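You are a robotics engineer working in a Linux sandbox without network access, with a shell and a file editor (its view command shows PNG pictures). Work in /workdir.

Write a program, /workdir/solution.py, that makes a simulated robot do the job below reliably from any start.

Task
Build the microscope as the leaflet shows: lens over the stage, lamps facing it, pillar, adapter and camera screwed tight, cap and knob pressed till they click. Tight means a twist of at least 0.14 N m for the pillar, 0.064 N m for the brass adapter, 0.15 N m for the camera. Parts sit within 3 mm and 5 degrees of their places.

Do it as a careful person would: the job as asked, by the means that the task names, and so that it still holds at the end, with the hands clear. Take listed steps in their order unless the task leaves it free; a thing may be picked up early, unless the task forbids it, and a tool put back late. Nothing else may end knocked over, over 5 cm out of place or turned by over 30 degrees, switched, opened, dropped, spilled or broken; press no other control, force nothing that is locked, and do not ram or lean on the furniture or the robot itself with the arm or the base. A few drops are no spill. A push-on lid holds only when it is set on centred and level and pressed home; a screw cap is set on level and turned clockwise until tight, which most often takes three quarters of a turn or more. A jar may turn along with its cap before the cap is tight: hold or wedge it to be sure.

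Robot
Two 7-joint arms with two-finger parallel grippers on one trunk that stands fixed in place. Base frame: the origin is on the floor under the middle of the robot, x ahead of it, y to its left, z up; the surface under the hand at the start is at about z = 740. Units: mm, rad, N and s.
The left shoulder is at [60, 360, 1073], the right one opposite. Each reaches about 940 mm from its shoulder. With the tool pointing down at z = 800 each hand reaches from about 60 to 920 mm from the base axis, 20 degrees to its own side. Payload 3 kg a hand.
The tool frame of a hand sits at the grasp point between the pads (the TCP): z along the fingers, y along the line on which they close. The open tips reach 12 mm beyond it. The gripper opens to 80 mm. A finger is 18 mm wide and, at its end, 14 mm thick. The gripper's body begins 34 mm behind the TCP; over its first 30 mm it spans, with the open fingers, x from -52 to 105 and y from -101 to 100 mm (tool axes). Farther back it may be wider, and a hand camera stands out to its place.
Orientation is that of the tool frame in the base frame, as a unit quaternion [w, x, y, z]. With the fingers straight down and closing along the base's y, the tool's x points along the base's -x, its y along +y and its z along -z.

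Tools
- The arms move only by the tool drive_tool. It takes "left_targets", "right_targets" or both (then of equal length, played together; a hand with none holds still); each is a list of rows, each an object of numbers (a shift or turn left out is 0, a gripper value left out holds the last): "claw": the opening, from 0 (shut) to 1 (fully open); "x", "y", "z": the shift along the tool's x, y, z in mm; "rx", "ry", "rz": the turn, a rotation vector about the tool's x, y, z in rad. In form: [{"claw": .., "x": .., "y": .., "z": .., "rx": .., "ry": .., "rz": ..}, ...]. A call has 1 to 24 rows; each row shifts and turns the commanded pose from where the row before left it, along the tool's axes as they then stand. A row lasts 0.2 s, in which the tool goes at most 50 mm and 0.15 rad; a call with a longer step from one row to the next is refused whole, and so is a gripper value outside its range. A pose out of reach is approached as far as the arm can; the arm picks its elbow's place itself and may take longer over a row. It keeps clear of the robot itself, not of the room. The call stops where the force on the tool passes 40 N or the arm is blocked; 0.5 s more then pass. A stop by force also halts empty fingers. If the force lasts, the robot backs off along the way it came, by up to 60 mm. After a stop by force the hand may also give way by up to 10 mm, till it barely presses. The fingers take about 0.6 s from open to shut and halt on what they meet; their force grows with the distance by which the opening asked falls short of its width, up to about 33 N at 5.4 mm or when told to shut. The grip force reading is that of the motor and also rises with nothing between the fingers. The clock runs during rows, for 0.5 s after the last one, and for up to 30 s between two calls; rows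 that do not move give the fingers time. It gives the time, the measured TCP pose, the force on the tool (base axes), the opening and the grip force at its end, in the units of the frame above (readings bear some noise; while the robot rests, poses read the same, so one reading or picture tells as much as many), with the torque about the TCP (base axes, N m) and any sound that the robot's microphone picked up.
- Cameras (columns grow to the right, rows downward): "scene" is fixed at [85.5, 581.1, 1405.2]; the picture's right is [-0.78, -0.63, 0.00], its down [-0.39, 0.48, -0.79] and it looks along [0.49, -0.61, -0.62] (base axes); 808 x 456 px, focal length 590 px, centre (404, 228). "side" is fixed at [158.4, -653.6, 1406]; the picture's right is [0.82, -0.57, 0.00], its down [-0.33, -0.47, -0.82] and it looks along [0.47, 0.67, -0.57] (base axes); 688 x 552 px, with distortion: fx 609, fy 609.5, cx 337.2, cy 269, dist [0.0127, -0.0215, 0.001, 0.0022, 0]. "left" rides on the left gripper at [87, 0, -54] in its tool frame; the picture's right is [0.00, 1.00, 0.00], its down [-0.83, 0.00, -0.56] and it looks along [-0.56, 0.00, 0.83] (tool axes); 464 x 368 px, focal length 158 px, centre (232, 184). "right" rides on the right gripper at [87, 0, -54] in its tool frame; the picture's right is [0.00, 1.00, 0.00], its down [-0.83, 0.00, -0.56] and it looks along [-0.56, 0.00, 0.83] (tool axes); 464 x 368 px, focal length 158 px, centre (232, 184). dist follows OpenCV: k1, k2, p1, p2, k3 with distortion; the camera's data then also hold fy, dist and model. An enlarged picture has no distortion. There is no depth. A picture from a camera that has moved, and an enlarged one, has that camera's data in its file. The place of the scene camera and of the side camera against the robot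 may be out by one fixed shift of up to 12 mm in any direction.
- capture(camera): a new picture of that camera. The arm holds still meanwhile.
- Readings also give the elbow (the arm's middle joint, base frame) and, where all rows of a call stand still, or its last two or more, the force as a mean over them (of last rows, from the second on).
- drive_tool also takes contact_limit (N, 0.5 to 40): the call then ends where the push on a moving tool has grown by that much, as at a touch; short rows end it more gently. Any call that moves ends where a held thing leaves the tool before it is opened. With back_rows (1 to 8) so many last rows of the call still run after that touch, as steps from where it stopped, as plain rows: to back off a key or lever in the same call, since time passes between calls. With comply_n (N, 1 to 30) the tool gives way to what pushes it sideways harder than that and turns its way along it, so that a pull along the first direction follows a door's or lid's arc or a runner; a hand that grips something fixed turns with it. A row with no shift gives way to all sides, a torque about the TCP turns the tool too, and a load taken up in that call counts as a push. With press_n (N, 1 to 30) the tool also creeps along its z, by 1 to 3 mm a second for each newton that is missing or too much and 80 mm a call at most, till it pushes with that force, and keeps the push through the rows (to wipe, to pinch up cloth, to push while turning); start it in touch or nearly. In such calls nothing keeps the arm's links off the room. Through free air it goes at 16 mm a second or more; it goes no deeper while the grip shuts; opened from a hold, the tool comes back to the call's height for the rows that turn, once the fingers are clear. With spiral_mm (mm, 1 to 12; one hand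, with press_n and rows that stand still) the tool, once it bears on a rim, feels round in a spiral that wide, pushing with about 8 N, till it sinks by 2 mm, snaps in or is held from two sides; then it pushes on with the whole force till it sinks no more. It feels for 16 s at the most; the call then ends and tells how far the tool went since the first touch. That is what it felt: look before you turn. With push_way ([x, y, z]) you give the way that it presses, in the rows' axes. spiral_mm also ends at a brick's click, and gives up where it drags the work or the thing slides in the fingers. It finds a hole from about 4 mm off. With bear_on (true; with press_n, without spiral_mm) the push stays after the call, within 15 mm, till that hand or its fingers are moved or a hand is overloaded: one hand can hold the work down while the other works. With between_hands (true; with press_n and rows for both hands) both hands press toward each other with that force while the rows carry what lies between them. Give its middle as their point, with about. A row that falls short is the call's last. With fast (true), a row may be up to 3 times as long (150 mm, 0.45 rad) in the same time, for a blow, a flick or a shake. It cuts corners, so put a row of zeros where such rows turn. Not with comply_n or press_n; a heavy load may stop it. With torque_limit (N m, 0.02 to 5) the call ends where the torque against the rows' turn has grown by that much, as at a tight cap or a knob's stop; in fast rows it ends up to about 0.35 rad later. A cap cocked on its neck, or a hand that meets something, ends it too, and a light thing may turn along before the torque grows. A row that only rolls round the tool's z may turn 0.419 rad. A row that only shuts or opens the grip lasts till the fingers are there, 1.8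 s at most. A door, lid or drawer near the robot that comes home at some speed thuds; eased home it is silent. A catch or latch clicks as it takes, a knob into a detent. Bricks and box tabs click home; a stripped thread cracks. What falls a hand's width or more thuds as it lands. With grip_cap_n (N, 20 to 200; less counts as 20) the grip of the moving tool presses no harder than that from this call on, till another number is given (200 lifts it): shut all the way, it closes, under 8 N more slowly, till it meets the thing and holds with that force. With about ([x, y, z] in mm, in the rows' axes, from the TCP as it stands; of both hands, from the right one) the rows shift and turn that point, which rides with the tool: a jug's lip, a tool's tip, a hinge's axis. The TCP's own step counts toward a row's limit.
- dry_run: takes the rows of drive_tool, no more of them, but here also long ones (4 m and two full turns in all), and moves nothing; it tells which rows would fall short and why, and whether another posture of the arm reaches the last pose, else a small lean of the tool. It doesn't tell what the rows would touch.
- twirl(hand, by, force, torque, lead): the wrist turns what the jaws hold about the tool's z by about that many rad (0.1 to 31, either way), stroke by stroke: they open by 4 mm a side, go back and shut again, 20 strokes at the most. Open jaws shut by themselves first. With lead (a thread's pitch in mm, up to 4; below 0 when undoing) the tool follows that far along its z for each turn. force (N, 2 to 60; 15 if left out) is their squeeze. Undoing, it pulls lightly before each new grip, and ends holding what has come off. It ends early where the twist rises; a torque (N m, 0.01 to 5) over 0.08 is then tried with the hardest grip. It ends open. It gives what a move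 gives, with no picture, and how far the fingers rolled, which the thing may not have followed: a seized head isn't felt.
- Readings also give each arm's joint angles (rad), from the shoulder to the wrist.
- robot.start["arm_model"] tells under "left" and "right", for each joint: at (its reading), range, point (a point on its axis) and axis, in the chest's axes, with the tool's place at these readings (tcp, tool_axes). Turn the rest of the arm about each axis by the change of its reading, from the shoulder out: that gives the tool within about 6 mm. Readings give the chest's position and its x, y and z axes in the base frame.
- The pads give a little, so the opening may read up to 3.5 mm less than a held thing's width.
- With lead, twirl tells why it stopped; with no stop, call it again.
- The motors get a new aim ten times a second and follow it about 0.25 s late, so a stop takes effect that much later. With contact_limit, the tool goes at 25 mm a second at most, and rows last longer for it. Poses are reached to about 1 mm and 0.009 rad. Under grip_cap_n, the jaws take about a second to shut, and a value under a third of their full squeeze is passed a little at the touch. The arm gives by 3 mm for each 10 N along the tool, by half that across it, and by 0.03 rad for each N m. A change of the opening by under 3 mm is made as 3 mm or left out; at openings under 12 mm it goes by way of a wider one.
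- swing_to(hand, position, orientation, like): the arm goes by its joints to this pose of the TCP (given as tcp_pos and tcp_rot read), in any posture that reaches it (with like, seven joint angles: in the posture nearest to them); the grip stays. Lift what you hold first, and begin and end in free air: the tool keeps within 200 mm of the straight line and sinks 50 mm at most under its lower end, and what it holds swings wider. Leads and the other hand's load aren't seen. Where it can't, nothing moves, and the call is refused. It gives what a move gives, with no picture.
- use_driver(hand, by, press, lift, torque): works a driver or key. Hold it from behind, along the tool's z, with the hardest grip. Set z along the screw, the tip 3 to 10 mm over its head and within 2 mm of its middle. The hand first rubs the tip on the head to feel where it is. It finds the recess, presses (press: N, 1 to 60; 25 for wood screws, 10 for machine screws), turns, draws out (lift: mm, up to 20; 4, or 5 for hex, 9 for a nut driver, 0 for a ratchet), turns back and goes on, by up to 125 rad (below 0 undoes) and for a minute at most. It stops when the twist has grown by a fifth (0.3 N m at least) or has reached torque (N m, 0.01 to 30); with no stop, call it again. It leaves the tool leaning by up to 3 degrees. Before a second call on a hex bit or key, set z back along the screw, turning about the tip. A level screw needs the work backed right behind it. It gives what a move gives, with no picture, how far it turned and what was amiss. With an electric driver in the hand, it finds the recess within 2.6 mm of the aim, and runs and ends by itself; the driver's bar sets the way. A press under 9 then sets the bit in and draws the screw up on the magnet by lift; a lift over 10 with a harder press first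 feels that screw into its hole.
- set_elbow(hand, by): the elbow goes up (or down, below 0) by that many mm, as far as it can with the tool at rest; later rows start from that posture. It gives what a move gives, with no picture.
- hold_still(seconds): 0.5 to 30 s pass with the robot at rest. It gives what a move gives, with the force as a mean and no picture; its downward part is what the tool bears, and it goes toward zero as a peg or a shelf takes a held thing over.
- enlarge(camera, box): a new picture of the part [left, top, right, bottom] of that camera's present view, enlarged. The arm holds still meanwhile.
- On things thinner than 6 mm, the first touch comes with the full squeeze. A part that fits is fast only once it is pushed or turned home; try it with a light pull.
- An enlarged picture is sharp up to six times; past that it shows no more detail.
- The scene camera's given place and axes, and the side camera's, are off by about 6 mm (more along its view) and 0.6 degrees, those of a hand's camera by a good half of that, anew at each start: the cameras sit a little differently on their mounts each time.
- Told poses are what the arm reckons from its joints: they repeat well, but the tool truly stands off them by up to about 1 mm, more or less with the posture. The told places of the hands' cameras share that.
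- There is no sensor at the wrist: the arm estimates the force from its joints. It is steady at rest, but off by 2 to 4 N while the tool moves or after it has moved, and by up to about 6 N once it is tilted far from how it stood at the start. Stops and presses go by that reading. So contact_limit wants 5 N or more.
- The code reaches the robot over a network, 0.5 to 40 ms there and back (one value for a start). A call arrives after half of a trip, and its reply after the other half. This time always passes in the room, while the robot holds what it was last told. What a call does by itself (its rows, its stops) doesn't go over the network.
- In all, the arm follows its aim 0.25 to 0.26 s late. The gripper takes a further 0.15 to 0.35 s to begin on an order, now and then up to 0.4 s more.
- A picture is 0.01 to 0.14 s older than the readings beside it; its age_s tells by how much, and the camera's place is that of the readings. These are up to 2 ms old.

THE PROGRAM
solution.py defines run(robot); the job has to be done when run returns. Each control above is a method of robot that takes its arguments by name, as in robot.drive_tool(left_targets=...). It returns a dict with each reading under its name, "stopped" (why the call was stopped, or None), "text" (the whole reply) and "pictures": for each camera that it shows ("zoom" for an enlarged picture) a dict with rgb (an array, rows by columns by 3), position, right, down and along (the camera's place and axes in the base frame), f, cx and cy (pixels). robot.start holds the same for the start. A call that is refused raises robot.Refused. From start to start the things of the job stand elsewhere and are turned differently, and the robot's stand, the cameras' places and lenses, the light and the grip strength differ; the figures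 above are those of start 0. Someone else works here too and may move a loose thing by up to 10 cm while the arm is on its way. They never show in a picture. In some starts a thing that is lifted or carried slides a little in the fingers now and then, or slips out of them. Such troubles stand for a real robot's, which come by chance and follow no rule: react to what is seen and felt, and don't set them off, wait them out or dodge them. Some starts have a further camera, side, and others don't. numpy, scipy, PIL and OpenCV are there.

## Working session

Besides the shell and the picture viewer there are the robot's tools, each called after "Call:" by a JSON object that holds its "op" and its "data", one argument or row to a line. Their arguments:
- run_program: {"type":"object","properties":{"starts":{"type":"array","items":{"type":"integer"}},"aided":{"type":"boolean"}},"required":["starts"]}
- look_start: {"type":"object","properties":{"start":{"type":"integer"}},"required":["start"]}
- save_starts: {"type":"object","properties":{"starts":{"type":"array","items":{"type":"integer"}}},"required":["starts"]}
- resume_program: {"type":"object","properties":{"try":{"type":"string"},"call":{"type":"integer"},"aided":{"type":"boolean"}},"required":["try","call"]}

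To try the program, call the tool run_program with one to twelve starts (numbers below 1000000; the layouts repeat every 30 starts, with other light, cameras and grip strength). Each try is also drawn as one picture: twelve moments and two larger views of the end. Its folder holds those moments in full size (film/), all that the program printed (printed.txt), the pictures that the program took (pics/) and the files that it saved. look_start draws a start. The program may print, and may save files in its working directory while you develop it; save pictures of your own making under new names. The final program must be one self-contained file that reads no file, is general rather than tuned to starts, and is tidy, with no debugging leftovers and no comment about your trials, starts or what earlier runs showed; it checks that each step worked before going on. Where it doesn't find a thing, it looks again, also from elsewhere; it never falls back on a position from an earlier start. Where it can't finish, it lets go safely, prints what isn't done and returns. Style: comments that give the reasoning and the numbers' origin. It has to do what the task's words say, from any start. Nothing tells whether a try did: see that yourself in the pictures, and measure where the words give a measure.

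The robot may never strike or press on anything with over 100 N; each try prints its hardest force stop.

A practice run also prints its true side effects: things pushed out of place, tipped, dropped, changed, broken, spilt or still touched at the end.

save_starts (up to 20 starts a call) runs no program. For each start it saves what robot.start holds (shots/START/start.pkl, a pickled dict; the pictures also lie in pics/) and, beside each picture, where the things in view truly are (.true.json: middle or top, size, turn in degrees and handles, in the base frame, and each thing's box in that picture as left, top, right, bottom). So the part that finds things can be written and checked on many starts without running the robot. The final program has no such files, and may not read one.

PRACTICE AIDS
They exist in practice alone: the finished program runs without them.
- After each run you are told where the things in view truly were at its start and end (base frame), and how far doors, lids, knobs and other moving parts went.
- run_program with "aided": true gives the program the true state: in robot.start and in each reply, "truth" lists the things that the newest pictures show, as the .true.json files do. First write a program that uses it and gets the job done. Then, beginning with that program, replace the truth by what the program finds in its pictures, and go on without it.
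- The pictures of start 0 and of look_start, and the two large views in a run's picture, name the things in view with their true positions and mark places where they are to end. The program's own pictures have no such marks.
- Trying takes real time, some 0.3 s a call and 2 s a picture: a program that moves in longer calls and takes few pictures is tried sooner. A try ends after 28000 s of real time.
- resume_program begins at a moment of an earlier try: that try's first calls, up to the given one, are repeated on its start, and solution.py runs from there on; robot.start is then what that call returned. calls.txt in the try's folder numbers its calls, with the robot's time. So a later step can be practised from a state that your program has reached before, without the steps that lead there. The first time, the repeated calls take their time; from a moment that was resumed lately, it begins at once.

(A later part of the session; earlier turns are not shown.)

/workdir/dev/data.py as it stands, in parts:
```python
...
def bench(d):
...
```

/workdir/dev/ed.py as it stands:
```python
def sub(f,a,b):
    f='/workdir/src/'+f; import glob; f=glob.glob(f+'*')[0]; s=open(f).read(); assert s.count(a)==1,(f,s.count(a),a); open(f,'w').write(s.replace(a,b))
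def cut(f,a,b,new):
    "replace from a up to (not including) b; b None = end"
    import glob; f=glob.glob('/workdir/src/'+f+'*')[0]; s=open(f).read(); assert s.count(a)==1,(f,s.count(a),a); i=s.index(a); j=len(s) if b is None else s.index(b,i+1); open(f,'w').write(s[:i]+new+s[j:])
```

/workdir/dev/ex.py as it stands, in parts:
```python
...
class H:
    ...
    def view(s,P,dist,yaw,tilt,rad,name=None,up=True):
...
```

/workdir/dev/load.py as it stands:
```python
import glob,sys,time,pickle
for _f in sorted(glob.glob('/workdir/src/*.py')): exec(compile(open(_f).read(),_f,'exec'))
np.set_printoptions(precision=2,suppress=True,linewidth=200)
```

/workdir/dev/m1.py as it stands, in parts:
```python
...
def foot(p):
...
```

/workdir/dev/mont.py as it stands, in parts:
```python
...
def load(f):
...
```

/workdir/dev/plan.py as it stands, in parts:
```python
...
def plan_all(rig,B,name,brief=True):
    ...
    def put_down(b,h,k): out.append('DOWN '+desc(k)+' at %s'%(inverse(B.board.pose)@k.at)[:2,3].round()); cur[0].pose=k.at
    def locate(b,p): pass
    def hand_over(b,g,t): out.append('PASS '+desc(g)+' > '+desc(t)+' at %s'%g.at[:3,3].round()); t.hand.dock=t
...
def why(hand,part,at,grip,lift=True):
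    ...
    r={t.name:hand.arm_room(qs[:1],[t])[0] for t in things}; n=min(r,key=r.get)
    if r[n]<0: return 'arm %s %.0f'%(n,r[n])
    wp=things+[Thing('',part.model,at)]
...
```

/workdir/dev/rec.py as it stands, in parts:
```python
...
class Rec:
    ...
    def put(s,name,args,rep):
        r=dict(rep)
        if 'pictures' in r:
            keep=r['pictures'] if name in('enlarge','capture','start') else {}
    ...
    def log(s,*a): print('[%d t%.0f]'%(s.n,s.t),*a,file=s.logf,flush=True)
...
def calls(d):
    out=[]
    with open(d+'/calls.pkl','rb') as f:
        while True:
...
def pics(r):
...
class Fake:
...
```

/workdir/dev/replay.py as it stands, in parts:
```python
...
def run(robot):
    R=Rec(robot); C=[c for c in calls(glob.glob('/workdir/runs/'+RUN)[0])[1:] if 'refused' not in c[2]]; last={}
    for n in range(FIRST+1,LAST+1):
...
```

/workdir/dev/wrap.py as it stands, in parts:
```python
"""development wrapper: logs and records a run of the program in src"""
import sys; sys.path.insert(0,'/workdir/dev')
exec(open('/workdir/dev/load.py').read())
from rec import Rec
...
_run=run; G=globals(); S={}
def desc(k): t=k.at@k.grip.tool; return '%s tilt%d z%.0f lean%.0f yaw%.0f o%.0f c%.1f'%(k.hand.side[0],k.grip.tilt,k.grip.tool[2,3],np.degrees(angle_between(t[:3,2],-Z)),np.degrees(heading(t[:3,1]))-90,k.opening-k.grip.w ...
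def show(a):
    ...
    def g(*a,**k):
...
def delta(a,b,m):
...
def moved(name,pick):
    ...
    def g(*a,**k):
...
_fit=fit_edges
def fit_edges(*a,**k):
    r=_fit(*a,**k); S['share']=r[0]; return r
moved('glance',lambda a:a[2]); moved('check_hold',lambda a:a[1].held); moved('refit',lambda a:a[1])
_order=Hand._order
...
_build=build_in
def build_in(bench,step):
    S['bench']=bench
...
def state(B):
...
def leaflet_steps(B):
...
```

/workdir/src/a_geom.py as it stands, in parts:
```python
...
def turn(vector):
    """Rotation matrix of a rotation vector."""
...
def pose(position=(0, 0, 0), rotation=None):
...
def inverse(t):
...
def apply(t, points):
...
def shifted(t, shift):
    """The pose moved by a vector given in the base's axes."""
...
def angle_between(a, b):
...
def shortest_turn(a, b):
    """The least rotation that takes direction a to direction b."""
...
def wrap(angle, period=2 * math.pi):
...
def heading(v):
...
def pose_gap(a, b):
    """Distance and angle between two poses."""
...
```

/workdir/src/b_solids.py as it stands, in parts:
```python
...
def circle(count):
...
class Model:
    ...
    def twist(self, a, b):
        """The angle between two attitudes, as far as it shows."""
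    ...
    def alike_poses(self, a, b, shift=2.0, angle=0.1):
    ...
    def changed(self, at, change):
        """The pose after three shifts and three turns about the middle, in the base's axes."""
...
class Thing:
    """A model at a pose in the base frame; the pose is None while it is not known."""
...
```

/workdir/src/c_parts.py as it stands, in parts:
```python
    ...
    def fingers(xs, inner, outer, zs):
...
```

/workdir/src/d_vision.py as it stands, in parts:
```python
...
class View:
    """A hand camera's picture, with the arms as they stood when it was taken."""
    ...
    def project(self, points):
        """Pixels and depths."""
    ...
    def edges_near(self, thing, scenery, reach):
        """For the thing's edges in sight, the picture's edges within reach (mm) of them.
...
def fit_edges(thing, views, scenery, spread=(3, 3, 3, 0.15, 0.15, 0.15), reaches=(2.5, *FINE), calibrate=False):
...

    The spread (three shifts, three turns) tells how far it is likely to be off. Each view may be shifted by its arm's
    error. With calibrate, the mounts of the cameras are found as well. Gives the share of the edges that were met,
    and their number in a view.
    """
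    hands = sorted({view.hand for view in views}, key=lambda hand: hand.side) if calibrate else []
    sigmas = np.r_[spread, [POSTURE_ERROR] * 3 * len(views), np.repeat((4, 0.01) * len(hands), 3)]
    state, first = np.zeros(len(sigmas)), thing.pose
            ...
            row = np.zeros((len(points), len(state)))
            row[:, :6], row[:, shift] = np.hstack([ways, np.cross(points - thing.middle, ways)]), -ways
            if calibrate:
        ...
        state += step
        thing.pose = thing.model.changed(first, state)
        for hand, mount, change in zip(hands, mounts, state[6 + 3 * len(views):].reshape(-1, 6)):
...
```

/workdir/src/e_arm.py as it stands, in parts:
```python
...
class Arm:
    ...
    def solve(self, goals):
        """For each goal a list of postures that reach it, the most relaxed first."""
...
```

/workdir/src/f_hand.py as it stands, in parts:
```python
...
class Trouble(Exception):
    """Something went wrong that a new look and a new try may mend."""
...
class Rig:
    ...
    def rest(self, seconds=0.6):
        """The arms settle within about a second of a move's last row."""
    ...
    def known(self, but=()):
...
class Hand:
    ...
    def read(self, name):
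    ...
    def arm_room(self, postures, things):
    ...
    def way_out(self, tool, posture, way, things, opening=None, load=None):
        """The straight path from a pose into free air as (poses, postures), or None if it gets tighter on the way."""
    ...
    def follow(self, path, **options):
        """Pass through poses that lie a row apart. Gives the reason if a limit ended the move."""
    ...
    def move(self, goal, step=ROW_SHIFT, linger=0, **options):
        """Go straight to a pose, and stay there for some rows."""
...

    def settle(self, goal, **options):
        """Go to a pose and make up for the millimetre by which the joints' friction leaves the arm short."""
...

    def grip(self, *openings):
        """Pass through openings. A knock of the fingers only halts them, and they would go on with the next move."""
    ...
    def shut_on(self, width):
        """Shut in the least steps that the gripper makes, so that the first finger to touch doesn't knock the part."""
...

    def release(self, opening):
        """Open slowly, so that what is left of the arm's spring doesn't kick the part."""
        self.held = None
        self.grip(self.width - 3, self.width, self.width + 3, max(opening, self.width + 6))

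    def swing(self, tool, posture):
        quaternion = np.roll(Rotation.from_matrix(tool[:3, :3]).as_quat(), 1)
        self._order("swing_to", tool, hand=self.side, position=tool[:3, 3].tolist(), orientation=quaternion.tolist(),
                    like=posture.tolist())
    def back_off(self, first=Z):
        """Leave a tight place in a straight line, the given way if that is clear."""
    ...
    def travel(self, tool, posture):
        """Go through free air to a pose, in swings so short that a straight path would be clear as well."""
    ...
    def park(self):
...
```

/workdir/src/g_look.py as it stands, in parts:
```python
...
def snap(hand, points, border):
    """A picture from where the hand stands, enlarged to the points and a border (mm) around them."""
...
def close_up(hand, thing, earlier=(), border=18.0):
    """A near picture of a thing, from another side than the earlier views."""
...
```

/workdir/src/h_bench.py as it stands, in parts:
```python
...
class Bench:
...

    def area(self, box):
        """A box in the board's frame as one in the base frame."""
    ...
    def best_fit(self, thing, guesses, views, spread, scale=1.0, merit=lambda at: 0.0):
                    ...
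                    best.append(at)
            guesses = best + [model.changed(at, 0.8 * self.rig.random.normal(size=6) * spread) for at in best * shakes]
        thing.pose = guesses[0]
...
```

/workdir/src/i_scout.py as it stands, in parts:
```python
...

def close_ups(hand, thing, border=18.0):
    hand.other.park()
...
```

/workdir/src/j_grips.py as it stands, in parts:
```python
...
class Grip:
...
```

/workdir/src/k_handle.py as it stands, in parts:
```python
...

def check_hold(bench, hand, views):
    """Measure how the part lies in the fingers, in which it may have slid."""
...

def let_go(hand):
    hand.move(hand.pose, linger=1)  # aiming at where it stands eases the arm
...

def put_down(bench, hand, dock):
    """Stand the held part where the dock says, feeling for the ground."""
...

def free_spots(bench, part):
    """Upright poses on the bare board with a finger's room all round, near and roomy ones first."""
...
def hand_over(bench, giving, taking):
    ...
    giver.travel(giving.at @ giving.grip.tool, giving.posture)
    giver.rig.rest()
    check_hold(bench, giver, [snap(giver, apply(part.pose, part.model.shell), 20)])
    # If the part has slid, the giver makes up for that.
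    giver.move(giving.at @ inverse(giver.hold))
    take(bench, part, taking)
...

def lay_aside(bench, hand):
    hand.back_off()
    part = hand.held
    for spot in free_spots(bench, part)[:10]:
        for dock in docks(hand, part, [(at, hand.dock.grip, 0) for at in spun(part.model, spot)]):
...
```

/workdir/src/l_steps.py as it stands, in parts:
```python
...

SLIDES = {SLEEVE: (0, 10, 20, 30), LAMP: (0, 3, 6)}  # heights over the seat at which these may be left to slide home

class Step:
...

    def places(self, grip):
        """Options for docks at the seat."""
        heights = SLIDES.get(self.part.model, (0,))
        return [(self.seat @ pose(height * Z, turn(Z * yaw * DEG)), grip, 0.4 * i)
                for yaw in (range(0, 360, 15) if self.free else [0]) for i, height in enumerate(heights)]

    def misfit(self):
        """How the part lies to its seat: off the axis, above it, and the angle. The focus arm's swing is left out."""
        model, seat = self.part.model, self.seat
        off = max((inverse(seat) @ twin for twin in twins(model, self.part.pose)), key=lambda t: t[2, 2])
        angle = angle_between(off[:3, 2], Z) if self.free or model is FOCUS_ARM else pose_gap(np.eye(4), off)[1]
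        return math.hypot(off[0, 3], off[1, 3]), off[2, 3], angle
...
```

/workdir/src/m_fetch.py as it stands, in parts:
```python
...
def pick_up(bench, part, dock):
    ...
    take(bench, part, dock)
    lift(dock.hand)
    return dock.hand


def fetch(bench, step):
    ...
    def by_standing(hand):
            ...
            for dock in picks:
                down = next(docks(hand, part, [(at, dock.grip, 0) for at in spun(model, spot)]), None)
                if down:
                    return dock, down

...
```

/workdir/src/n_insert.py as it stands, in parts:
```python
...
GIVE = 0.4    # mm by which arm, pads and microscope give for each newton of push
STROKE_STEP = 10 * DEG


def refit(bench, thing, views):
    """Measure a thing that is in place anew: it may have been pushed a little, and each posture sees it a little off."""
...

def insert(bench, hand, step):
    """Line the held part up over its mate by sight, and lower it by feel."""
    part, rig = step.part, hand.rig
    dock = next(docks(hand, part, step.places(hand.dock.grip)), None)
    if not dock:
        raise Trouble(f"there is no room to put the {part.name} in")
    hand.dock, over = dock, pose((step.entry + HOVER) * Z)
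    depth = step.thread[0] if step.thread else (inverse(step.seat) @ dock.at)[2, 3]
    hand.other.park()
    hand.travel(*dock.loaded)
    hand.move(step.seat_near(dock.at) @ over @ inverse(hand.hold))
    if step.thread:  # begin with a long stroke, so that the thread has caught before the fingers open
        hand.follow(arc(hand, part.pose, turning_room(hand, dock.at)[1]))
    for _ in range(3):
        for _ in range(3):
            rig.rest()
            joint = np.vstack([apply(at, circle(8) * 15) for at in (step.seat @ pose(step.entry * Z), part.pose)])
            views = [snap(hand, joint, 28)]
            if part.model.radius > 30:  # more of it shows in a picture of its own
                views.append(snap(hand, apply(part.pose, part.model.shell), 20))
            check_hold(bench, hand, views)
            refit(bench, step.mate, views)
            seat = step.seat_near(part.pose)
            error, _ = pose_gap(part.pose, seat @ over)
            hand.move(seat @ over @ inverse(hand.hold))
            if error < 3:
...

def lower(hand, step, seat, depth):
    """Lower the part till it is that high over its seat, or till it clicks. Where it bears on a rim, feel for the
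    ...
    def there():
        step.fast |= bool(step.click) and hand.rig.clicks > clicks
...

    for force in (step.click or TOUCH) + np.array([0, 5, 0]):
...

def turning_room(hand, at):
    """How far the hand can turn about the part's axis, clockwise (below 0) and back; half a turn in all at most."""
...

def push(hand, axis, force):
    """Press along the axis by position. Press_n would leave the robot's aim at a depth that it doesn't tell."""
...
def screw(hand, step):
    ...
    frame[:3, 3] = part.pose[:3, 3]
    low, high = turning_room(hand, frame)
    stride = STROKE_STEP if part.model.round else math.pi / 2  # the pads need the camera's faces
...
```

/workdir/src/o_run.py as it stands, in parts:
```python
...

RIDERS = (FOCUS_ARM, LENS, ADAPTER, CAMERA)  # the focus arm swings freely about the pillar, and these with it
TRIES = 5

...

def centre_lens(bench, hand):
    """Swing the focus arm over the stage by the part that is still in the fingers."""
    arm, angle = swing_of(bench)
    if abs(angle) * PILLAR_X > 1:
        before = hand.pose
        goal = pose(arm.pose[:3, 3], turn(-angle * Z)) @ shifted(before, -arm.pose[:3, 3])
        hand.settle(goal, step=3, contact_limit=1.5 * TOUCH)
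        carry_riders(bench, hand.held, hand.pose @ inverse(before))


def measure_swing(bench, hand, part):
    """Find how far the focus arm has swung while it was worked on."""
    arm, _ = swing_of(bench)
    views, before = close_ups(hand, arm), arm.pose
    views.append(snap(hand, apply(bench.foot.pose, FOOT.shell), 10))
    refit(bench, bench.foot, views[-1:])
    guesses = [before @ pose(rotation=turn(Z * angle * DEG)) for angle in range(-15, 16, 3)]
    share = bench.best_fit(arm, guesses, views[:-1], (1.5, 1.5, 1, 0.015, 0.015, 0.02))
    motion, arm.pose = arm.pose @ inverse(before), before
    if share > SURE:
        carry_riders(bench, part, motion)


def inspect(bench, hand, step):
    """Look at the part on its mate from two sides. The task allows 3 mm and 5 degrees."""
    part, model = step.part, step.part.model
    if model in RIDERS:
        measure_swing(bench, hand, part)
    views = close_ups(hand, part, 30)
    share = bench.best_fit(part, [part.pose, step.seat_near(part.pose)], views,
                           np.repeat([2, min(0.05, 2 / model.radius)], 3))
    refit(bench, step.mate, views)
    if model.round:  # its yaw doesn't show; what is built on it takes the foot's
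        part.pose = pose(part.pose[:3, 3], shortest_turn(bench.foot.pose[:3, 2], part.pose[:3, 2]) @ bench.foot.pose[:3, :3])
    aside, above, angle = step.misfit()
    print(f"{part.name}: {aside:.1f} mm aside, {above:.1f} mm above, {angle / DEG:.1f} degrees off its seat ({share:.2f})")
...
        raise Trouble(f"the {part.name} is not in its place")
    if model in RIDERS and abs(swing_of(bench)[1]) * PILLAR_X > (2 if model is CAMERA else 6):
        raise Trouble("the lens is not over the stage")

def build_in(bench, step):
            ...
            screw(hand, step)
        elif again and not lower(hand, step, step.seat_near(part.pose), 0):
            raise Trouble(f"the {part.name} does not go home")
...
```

```bash
cd /workdir; python3 - <<'E'
exec(open('dev/ed.py').read())
# --- fits with a general prior
sub('d','''    The spread (three shifts, three turns) tells how far it is likely to be off. Each view may be shifted by its arm's
    error. With calibrate, the mounts of the cameras are found as well. Gives the share of the edges that were met,
    and their number in a view.
    """
    hands = sorted({view.hand for view in views}, key=lambda hand: hand.side) if calibrate else []
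    sigmas = np.r_[spread, [POSTURE_ERROR]''','''    The spread (three shifts, three turns) tells how far it is likely to be off; as a matrix, its columns are the
    likely changes. Each view may be shifted by its arm's error. With calibrate, the mounts of the cameras are found
    as well. Gives the share of the edges that were met, and their number in a view.
    """
    hands = sorted({view.hand for view in views}, key=lambda hand: hand.side) if calibrate else []
    changes = likely_changes(spread)
    sigmas = np.r_[np.ones(6), [POSTURE_ERROR]''')
sub('d','row[:, :6], row[:, shift] = np.hstack([ways, np.cross(points - thing.middle, ways)]), -ways','row[:, :6], row[:, shift] = np.hstack([ways, np.cross(points - thing.middle, ways)]) @ changes, -ways')
sub('d','thing.pose = thing.model.changed(first, state)','thing.pose = thing.model.changed(first, changes @ state[:6])')
sub('d','def fit_edges(','''def likely_changes(spread):
    return np.diag(spread) if np.ndim(spread) == 1 else spread


def fit_edges(''')
sub('h','''            guesses = best + [model.changed(at, 0.8 * self.rig.random.normal(size=6) * spread) for at in best * shakes]''',
'''            guesses = best + [model.changed(at, 0.8 * likely_changes(spread) @ self.rig.random.normal(size=6))
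                              for at in best * shakes]''')
sub('h','''    def area(self, box):''','''    def refit(self, thing, views):
        """Measure a thing that is in place anew: it may have been pushed, and each posture sees it a little off.
        The foot takes along all that is built on it."""
        before = thing.pose
        spread = {FOOT: (2, 2, 0.6, 5e-4, 5e-4, 0.007), PILLAR: (1, 1, 0.6, 0.002, 0.002, 1e-4)}.get(
            thing.model, (2, 2, 0.8, 0.007, 0.007, 0.03))
        if fit_edges(thing, views, self.scenery(), spread, (3, 2, *FINE))[0] < SURE:
            guesses = [before] + [shifted(before, way * reach) for way in circle(8) for reach in (6, 13)]
            if self.best_fit(thing, guesses, views, spread) < SURE:
                thing.pose = before
        if thing is self.foot:
            for part in self.built():
                part.pose = thing.pose @ inverse(before) @ part.pose

    def built(self):
        return [part for part in self.parts if part in self.fixed]

    def area(self, box):''')
cut('n','def refit(','def insert(','')
# --- the hand
cut('f','    def settle(','    def grip(','')
cut('f','    def release(','    def swing(','''    def release(self, opening):
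        """What is left of the arm's spring kicks the part, so it is kept caged between the pads for a moment."""
        width, self.held = self.width, None
        self.grip(width - 3, width, width + 3)
        self.rig.rest()
        self.grip(max(opening, width + 6))

''')
cut('k','def check_hold','def let_go','''def check_hold(bench, hand):
    """Measure how the part lies in the fingers. Gives whether it has slid so far that the grip is another one.

    Between the pads it is freest to slide along them and to pivot about the closing line."""
    part, tool, dock = hand.held, hand.pose, hand.dock
    model, expected = part.model, part.pose
    lever = part.middle - tool[:3, 3]
    shifts = [np.r_[axis * size, 0, 0, 0] for axis, size in zip(tool[:3, :3].T, (2, 1, 2))]
    turns = [np.r_[np.cross(axis, lever), axis] * size for axis, size in zip(tool[:3, :3].T, (0.02, 0.05, 0.02))]
    spread = np.transpose(shifts + turns)
    hand.rig.rest()
    share, _ = fit_edges(part, [snap(hand, apply(expected, model.shell), 20)], bench.scenery(), spread, (4, 2.5, *FINE))
    if share < SURE + 0.2:
        guesses = [tool @ pose(slide, turn(Y * angle * DEG)) @ hand.hold
                   for angle in range(-72, 73, 8) for slide in (0 * Z, 7 * Z, 7 * X, -7 * X)]
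        views = [snap(hand, apply(expected, model.shell), 20 + 0.5 * model.radius)]
        share = bench.best_fit(part, [part.pose] + guesses, views, spread)
    if share < (0.8 if model.alike_poses(part.pose, expected, 3, 0.06) else 1.05) * SURE:
        part.pose = expected
        raise Trouble(f"it doesn't show how the {part.name} lies in the fingers")
    hand.hold = inverse(tool) @ part.pose
    if model.alike_poses(hand.hold, inverse(dock.grip.tool), 3.5, 0.06):
        return False
    builds = dock.grip.builds and model.twist(hand.hold[:3, :3], dock.grip.tool[:3, :3].T) < 15 * DEG
    dock.grip = Grip(inverse(hand.hold), dock.grip.width, builds=builds)
    return True


def carry(bench, hand, places):
    """Bring the held part over the best of its places, which depend on the grip; plan anew if it slides on the way."""
    for _ in range(4):
        dock = next(docks(hand, hand.held, places(hand.dock.grip)), None)
        if not dock:
            break
        hand.dock = dock
        hand.other.park()
        hand.travel(*dock.loaded)
        if not check_hold(bench, hand):
            return dock
    raise Trouble(f"there is no way to put the {hand.held.name} in its place")


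''')
cut('k','def put_down','def free_spots','''def put_down(bench, hand, spots):
    """Rest the held part at one of the poses, feeling for the ground."""
    dock = carry(bench, hand, lambda grip: [(at, grip, 0.002 * i) for i, at in enumerate(spots)])
    tool = dock.at @ inverse(hand.hold)
    hand.move(shifted(tool, 10 * Z), step=25)
    hand.move(shifted(tool, -3 * Z), step=2, contact_limit=0.75 * TOUCH)
    let_go(hand)


''')
sub('k','''    giver.rig.rest()
    check_hold(bench, giver, [snap(giver, apply(part.pose, part.model.shell), 20)])
    # If the part has slid, the giver makes up for that.
    giver.move(''','''    if check_hold(bench, giver):
        raise Trouble(f"the {part.name} has slid in the fingers")
    giver.move(''')
cut('k','def lay_aside',None,'''def lay_aside(bench, hand):
    hand.back_off()
    put_down(bench, hand, [at for spot in free_spots(bench, hand.held)[:10] for at in spun(hand.held.model, spot)])
''')
sub('m','''    lift(dock.hand)
    return dock.hand''','''    lift(dock.hand)
    check_hold(bench, dock.hand)
    return dock.hand''')
sub('m','''                down = next(docks(hand, part, [(at, dock.grip, 0) for at in spun(model, spot)]), None)
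                if down:
                    return dock, down''','''                if next(docks(hand, part, [(at, dock.grip, 0) for at in spun(model, spot)]), None):
                    return dock, spun(model, spot)''')
# --- steps
sub('l','''SLIDES =''','''RIDERS = (FOCUS_ARM, LENS, ADAPTER, CAMERA)  # the focus arm swings freely about the pillar, and these with it
SLIDES =''')
cut('l','    def places','    def misfit','''    def places(self, grip):
        """Options for docks at the seat. On the focus arm the pads close across the arm, so that they centre it."""
        model, seat = self.part.model, self.seat
        yaws = range(0, 360, 15) if self.free else [0]
        if self.free and model in RIDERS:
            seat = pose(seat[:3, 3], shortest_turn(Z, seat[:3, 2]) @ self.foot.pose[:3, :3])
            yaws = 90 - heading(grip.tool[:3, 1]) / DEG + np.array([0, 180])
        return [(seat @ pose(height * Z, turn(Z * yaw * DEG)), grip, 0.4 * i)
                for yaw in yaws for i, height in enumerate(SLIDES.get(model, [0])) if grip.builds]

''')
sub('l','''            seat = pose(seat[:3, 3], shortest_turn(Z, seat[:3, 2]) @ self.foot.pose[:3, :3])
''','')
sub('o','''RIDERS = (FOCUS_ARM, LENS, ADAPTER, CAMERA)  # the focus arm swings freely about the pillar, and these with it
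TRIES = 5''','TRIES = 7')
cut('n','def insert(','def lower(','''def insert(bench, hand, step):
    """Line the held part up over its mate by sight, and lower it by feel."""
    part, over = step.part, pose((step.entry + HOVER) * Z)
    for _ in range(3):
        dock = carry(bench, hand, step.places)
        depth = step.thread[0] if step.thread else (inverse(step.seat) @ dock.at)[2, 3]
        hand.move(step.seat_near(dock.at) @ over @ inverse(hand.hold))
        if step.thread:  # begin with a long stroke, so that the thread has caught before the fingers open
            hand.follow(arc(hand, part.pose, stroke_ends(hand, dock.at)[1]))
        for _ in range(3):
            if slid := check_hold(bench, hand):
                break
            bench.refit(step.mate, [snap(hand, apply(step.seat, circle(8) * 15 + step.entry * Z), 35)])
            seat = step.seat_near(part.pose)
            error, _ = pose_gap(part.pose, seat @ over)
            hand.move(seat @ over @ inverse(hand.hold))
            if error < 3:
                break
        if not slid and lower(hand, step, seat, depth):
            return
        hand.back_off()
    raise Trouble(f"the {part.name} does not go in")


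''')
sub('n','''        return step.fast if step.click else (inverse(seat) @ step.part.pose)[2, 3] < depth + 2
''','''        off = (inverse(seat) @ step.part.pose)[:3, 3]
        return step.fast if step.click else -3 < off[2] - depth < 2 and math.hypot(off[0], off[1]) < 5
''')
cut('n','def turning_room','def push(','''def stroke_ends(hand, at):
    """How far the hand is to turn about the part's axis, clockwise (below 0) and back. On the focus arm the pads
    have to open and shut more across the arm than along it, or they would send it swinging."""
    things, grip, model, ends = hand.rig.known(but=[hand.held]), hand.dock.grip, hand.held.model, []
    facing = wrap(heading((at @ grip.tool)[:3, 1]) - math.pi / 2, math.pi) if model in RIDERS else 0
    for way in (-1, 1):
        span = (45 if model in RIDERS else 90) * DEG - way * facing
        angles, q = way * np.linspace(0, max(span, 0), 10), hand.posture
        tools = [at @ pose(rotation=turn(Z * angle)) @ grip.tool for angle in angles]
        room = np.minimum(*[hand.room(tools, things, width) for width in (turning_opening(hand), grip.width)])
        ends.append(0.0)
        for angle, tool, gap in zip(angles, tools, room):
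            q = hand.arm.follow(q, [tool]) if gap > 3 else None
            if q is None or hand.arm_room(q, things)[0] < 5 or not hand.arm.low[6] + 0.1 < q[0, 6] < hand.arm.high[6] - 0.1:
                break
            q, ends[-1] = q[0], angle
    return ends


''')
sub('n','STROKE_STEP = 10 * DEG\n','SHORT = 20 * DEG  # a stroke that ends sooner has met the twist at once\n')
cut('n','    low, high = turning_room(hand, frame)',None,'''    low, high = stroke_ends(hand, frame)
    if high - low < 2 * SHORT:
        raise Trouble(f"there is no room to turn the {part.name}")
    held, yaw, turned, stops = inverse(frame) @ hand.pose, 0.0, 0.0, 0
    while stops < (3 if turned > needed - math.pi else 6):
        if turned > (turns + 3) * 2 * math.pi:
            raise Trouble(f"the {part.name} does not come tight")
        if yaw - low < SHORT:
            back = high - yaw if part.model.round else math.pi / 2  # the pads need the camera's faces
            hand.release(opening)
            hand.follow(arc(hand, frame, back))
            yaw, held = yaw + back, grip.tool
            hand.move(frame @ pose(-pitch * min(turned, needed) * Z, turn(Z * yaw)) @ held)
            hand.shut_on(grip.width)
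            hand.held, hand.hold = part, inverse(held)
            if not -4.5 < hand.width - grip.width < 3:
                raise Trouble(f"the fingers missed the {part.name}")
        stop = None
        with contextlib.suppress(Bump):  # the push and the jolt of a stroke may add up to the robot's limit
            if stops or turned > needed - 1.0:
                push(hand, axis, force)
            else:
                hand.move(shifted(hand.aim, -axis * GIVE * 5))
            stop = hand.follow(arc(hand, frame, low - yaw, pitch * (yaw - low)), torque_limit=twist)
        now = inverse(frame) @ hand.pose @ inverse(held)
        done = wrap(yaw - heading(now[:3, 0]) - 2) + 2
        if stop is not None:
            stops = stops + 1 if stop and done < SHORT else int(bool(stop))
        yaw, turned = yaw - done, turned + max(done, 0.1)
        # A push bends the arm aside by some millimetres, and the focus arm swings along: back onto the axis.
        hand.move(frame @ pose(now[2, 3] * Z, turn(Z * yaw)) @ held, linger=1)
    step.fast = True
''')
cut('i','def close_ups','def locate','''def close_ups(hand, thing, border=18.0, also=None):
    """Near pictures from two sides. Pictures of a second thing from the same places share their errors."""
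    hand.other.park()
    views, others = [], []
    for _ in range(2):
        views.append(close_up(hand, thing, views, border))
        if also:
            others.append(snap(hand, apply(also.pose, also.model.shell), 15))
    return (views, others) if also else views


''')
cut('o','def centre_lens','def build_in','''def centre_lens(bench, hand):
    """Swing the focus arm over the stage by the part that is still in the fingers. The lens turns easily in its ring,
    so the pads are first brought square to the arm, to cage it as they open."""
    part, (arm, angle) = hand.held, swing_of(bench)
    if part is not arm:
        hand.follow(arc(hand, part.pose, -wrap(heading(hand.pose[:3, 1]) - heading(arm.pose[:3, 1]), math.pi)))
    if abs(angle) * PILLAR_X > 1:
        before = hand.pose
        hand.move(pose(arm.pose[:3, 3], turn(-angle * Z)) @ shifted(before, -arm.pose[:3, 3]), step=2, linger=2)
        carry_riders(bench, part, hand.pose @ inverse(before))


def measure_swing(bench, hand, part):
    """Find how far the focus arm has swung while it was worked on; the lamps stop it at about ten degrees."""
    arm, _ = swing_of(bench)
    views, foot_views = close_ups(hand, arm, also=bench.foot)
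    bench.refit(bench.foot, foot_views)
    before = arm.pose
    guesses = [before @ pose(rotation=turn(Z * angle * DEG)) for angle in range(-15, 16, 3)]
    share = bench.best_fit(arm, guesses, views, (1.5, 1.5, 1, 0.015, 0.015, 0.02))
    motion, arm.pose = arm.pose @ inverse(before), before
    if share > SURE:
        carry_riders(bench, part, motion)


def inspect(bench, hand, step):
    """Look at the part on its mate from two sides. The task allows 3 mm and 5 degrees."""
    part, model = step.part, step.part.model
    if model in RIDERS:
        measure_swing(bench, hand, part)
    views, mate_views = close_ups(hand, part, also=step.mate)
    bench.refit(step.mate, mate_views)
    share = bench.best_fit(part, [part.pose, step.seat_near(part.pose)], views,
                           np.repeat([2, min(0.05, 2 / model.radius)], 3))
    aside, above, angle = step.misfit()
    print(f"{part.name}: {aside:.1f} mm aside, {above:.1f} mm above, {angle / DEG:.1f} degrees off its seat ({share:.2f})")
    if share < SURE or aside > 2.5 or abs(above) > 2.5 or angle > 4.5 * DEG:
        raise Trouble(f"the {part.name} is not in its place")
    if model in RIDERS and abs(swing_of(bench)[1]) * PILLAR_X > (1.8 if model is CAMERA else 5):
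        raise Trouble("the lens is not over the stage")
    if model.round:  # its yaw doesn't show, so it takes its seat's; a tight thread also sets its axis
        lean = np.eye(3) if step.thread else shortest_turn(step.seat[:3, 2], part.pose[:3, 2])
        part.pose = pose(part.middle, lean @ step.seat[:3, :3]) @ pose(-model.middle)


''')
sub('o','''        lean = np.eye(3) if step.thread else shortest_turn(step.seat[:3, 2], part.pose[:3, 2])
        part.pose = pose(part.middle, lean @ step.seat[:3, :3])''','''        lean = shortest_turn(step.seat[:3, 2], part.pose[:3, 2]) if model is LENS else np.eye(3)
        part.pose = pose(part.middle, lean @ step.seat[:3, :3])''')
sub('o',"# its yaw doesn't show, so it takes its seat's; a tight thread also sets its axis","# its yaw doesn't show, so it takes its seat's; only the lens has play enough to lean")
sub('o','''        elif again and not lower''','''        elif again and not step.fast and not lower''')
s=open('dev/wrap.py').read()
s=s.replace("; moved('refit',lambda a:a[1])","""
_refit=Bench.refit
def refit(B,t,v):
    p=t.pose; _refit(B,t,v); S['R'].log('   ~ refit',t.name,delta(p,t.pose,t.model),'%.2f'%S.get('share',0))
Bench.refit=refit""")
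open('dev/wrap.py','w').write(s)
E
cat > dev/st.py <<'E'
"""offline: rebuild a bench from a saved state.  rig,B,steps=load_state('030_start32',k)"""
import sys; sys.path.insert(0,'/workdir/dev'); exec(open('/workdir/dev/load.py').read())
from rec import *
from mont import mont
import collections
def desc(k): t=k.at@k.grip.tool; return '%s tilt%d z%.0f lean%.0f yaw%.0f o%.0f c%.1f'%(k.hand.side[0],k.grip.tilt,k.grip.tool[2,3],np.degrees(angle_between(t[:3,2],-Z)),np.degrees(heading(t[:3,1]))-90,k.opening-k.grip.width,k.cost)
def load_state(run,k=-1):
    d=glob.glob('/workdir/runs/'+run)[0]; fs=sorted(glob.glob(d+'/state_*.pkl')); f=fs[k] if abs(k)<50 else [x for x in fs if int(x[-8:-4])<=k][-1]; st=pickle.load(open(f,'rb'))
    with open(d+'/calls.pkl','rb') as h: rig=Rig(Fake(pickle.load(h)[2]))
    B=Bench(rig)
    for t,(n,p,m,a,fx) in zip(B.fixed[:4]+B.parts,st['things']):
        t.pose,t.margin,t.astray=p,m,a
        if fx and t not in B.fixed: B.fixed.append(t)
    for h,(m,c,l,w) in zip(rig.hands,st['hands']): h.mount,h.cast=m,c
    steps=leaflet_steps(B)
    for s,i in zip(steps,st['order']): s.part=B.parts[i]
    return rig,B,steps
def views(run,rig,lo,hi):
    C=[c for c in calls(glob.glob('/workdir/runs/'+run)[0])[1:] if 'refused' not in c[2]]; out=[]
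    for n,(name,a,r) in enumerate(C[:hi],1):
        rig.reading.update(r)
        if n>=lo and name in('enlarge','capture'):
            v=View(list(pics(r)['pictures'].values())[0],rig.hands[a['camera']=='right']); v.n=n; out.append(v)
    return out
def overlay(v,things,scenery=(),gamma=0.7,col=(255,0,255),im=None):
    if im is None: im=np.ascontiguousarray((255*(v.rgb/255.)**gamma).astype('u1'))
    for t in things:
        for q in v.project(v.edges_near(t,list(scenery),1)[0])[0]: cv2.circle(im,(int(q[0]*16),int(q[1]*16)),12,col,-1,cv2.LINE_AA,4)
    return im
def why(hand,part,at,grip,lift=True):
    tool=at@grip.tool; things=hand.rig.known(but=[part]); o=min(80,grip.width+8)
    for tag,w in(('room',o),('shut',grip.width)):
        r={t.name:hand.room([tool],[t],w)[0] for t in things}; n=min(r,key=r.get)
        if r[n]<LEAST_ROOM: return '%s %s %.1f'%(tag,n.replace(' ','_'),r[n])
    qs=hand.arm.solve([tool])[0]
    if not qs: return 'ik'
    r={t.name:hand.arm_room(qs[:1],[t])[0] for t in things}; n=min(r,key=r.get)
    if r[n]<0: return 'arm %s %.0f'%(n,r[n])
    wp=things+[Thing('',part.model,at)]
    if not(hand.way_out(tool,qs[0],-tool[:3,2],wp,o) or hand.way_out(tool,qs[0],Z,wp,o)): return 'empty'
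    if not hand.way_out(tool,qs[0],Z,things,grip.width,(part.model,inverse(grip.tool))): return 'loaded'
    return 'ok'
def whys(hand,part,sel=lambda g:True):
    return dict(collections.Counter(' '.join(why(hand,part,t,g).split()[:2]) for t in twins(part.model,part.pose) for g in grips(part.model) if sel(g) and (t@g.tool)[2,2]<-math.cos(STEEPEST)))
E
cat > /tmp/t7.py <<'E'
exec(open('/workdir/dev/st.py').read())
for run,name in(('030_start32','lens'),('030_start33','lamp'),('030_start30','lamp')):
    rig,B,steps=load_state(run); p=[s.part for s in steps if s.part not in B.fixed][0]
    print(run,p.name,apply(inverse(B.board.pose),p.middle),(p.pose[:3,:3]).round(1).T.tolist())
    for h in rig.hands: print('  ',h.side,whys(h,p))
E
OMP_NUM_THREADS=1 python3 /tmp/t7.py; grep 'lamp:' runs/030_start32/log.txt; grep 'lamp\|search' runs/030_start30/log.txt | grep -v '~\|====\|Trouble' | cut -c1-90 | head -14
```

```text
030_start32 lens [ -47.6  -141.67   20.47] [[1.0, 0.0, -0.0], [-0.0, 1.0, -0.0], [0.0, 0.0, 1.0]]
   left {'room camera': 220, 'ok': 760, 'ik': 127, 'room table': 399, 'room focus_arm': 139, 'room pillar': 28, 'room board': 95, 'room sleeve': 2, 'arm focus': 19, 'room lamp': 9, 'room foot': 31, 'room disc': 11, 'room knob': 3, 'arm trunk': 5}
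   right {'room camera': 220, 'ok': 742, 'ik': 131, 'arm trunk': 5, 'room table': 399, 'room focus_arm': 139, 'room pillar': 28, 'room board': 95, 'room sleeve': 2, 'arm focus': 19, 'room lamp': 9, 'room foot': 31, 'room disc': 11, 'room knob': 3, 'empty': 1, 'loaded': 5, 'arm camera': 8}
030_start33 lamp [-115.1  -200.58   -7.26] [[-0.9, 0.3, -0.0], [-0.0, 0.0, 1.0], [0.3, 0.9, 0.0]]
   left {'room table': 18, 'room adapter': 13, 'room board': 39}
   right {'room table': 18, 'room adapter': 13, 'room board': 39}
030_start30 lamp [170.21 -14.04  -9.62] [[-0.9, 0.5, 0.2], [0.2, 0.0, 1.0], [0.5, 0.9, -0.1]]
   left {'room table': 88, 'room lens': 45, 'room leaflet': 25}
   right {'room table': 88, 'room lens': 45, 'room leaflet': 25}
[179 t286] lamp: 0.8 mm aside, 0.5 mm above, 1.0 degrees off its seat (0.77)
[230 t402] lamp: 3.5 mm aside, 1.2 mm above, 3.3 degrees off its seat (0.78)
[253 t433] lamp: 3.5 mm aside, 1.2 mm above, 3.4 degrees off its seat (0.79)
[276 t462] lamp: 3.1 mm aside, 0.8 mm above, 3.4 degrees off its seat (0.77)
[299 t492] lamp: 0.7 mm aside, 0.7 mm above, 0.8 degrees off its seat (0.79)
[110 t157] search disc [492.1 123.9 794.3] t0
[160 t222] search lamp [ 876.5 -313.4  759.2] t86
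[175 t245] search lamp [ 966.8 -232.2  762.7] t102
[236 t343] locate lamp [ 717.1 -376.9  769.9] t0 -> 
[236 t343] take lamp [ 717.1 -376.9  769.9] t0 r tilt0 z55 lean0 yaw-247 o14 c0.0
[246 t361] insert r lamp [ 717.  -376.7  885.8] t0
[255 t371] lower r lamp [579.6  36.3 796.7] t0 0.00 -> 1.00
[264 t383] lamp: 1.3 mm aside, -0.3 mm above, 1.2 degrees off its seat (0.71)
[273 t398] search lamp [868.7 100.1 769.8] t27
[288 t417] search lamp [939.5  25.1 761.2] t96
[349 t506] search lamp [868.3 100.2 771.1] t19
[408 t597] locate lamp [749.9 -30.3 754.7] t96 -> 
[414 t634] locate lamp [749.8 -30.3 754.5] t96 -> 
[420 t669] locate lamp [749.9 -30.1 754.7] t96 -> 
```

```bash
cd /workdir; wc -l src/*.py dev/*.py dev/*.sh
```

```text
    78 src/a_geom.py
   269 src/b_solids.py
    98 src/c_parts.py
   280 src/d_vision.py
    93 src/e_arm.py
   296 src/f_hand.py
    77 src/g_look.py
   165 src/h_bench.py
   102 src/i_scout.py
   105 src/j_grips.py
   177 src/k_handle.py
    69 src/l_steps.py
    75 src/m_fetch.py
   142 src/n_insert.py
   122 src/o_run.py
    13 dev/cl.py
    32 dev/data.py
     5 dev/ed.py
    73 dev/ex.py
    47 dev/ey.py
    42 dev/ez.py
    68 dev/fit0.py
    68 dev/fit1.py
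    23 dev/k1.py
     3 dev/load.py
    14 dev/m1.py
    30 dev/m2.py
    12 dev/m3.py
    33 dev/m4.py
    33 dev/m5.py
    32 dev/mont.py
    53 dev/plan.py
     9 dev/pv.py
    34 dev/rec.py
    17 dev/replay.py
    44 dev/st.py
     9 dev/tr.py
    66 dev/wrap.py
     1 dev/ll.sh
     2 dev/tl.sh
  2911 total
```

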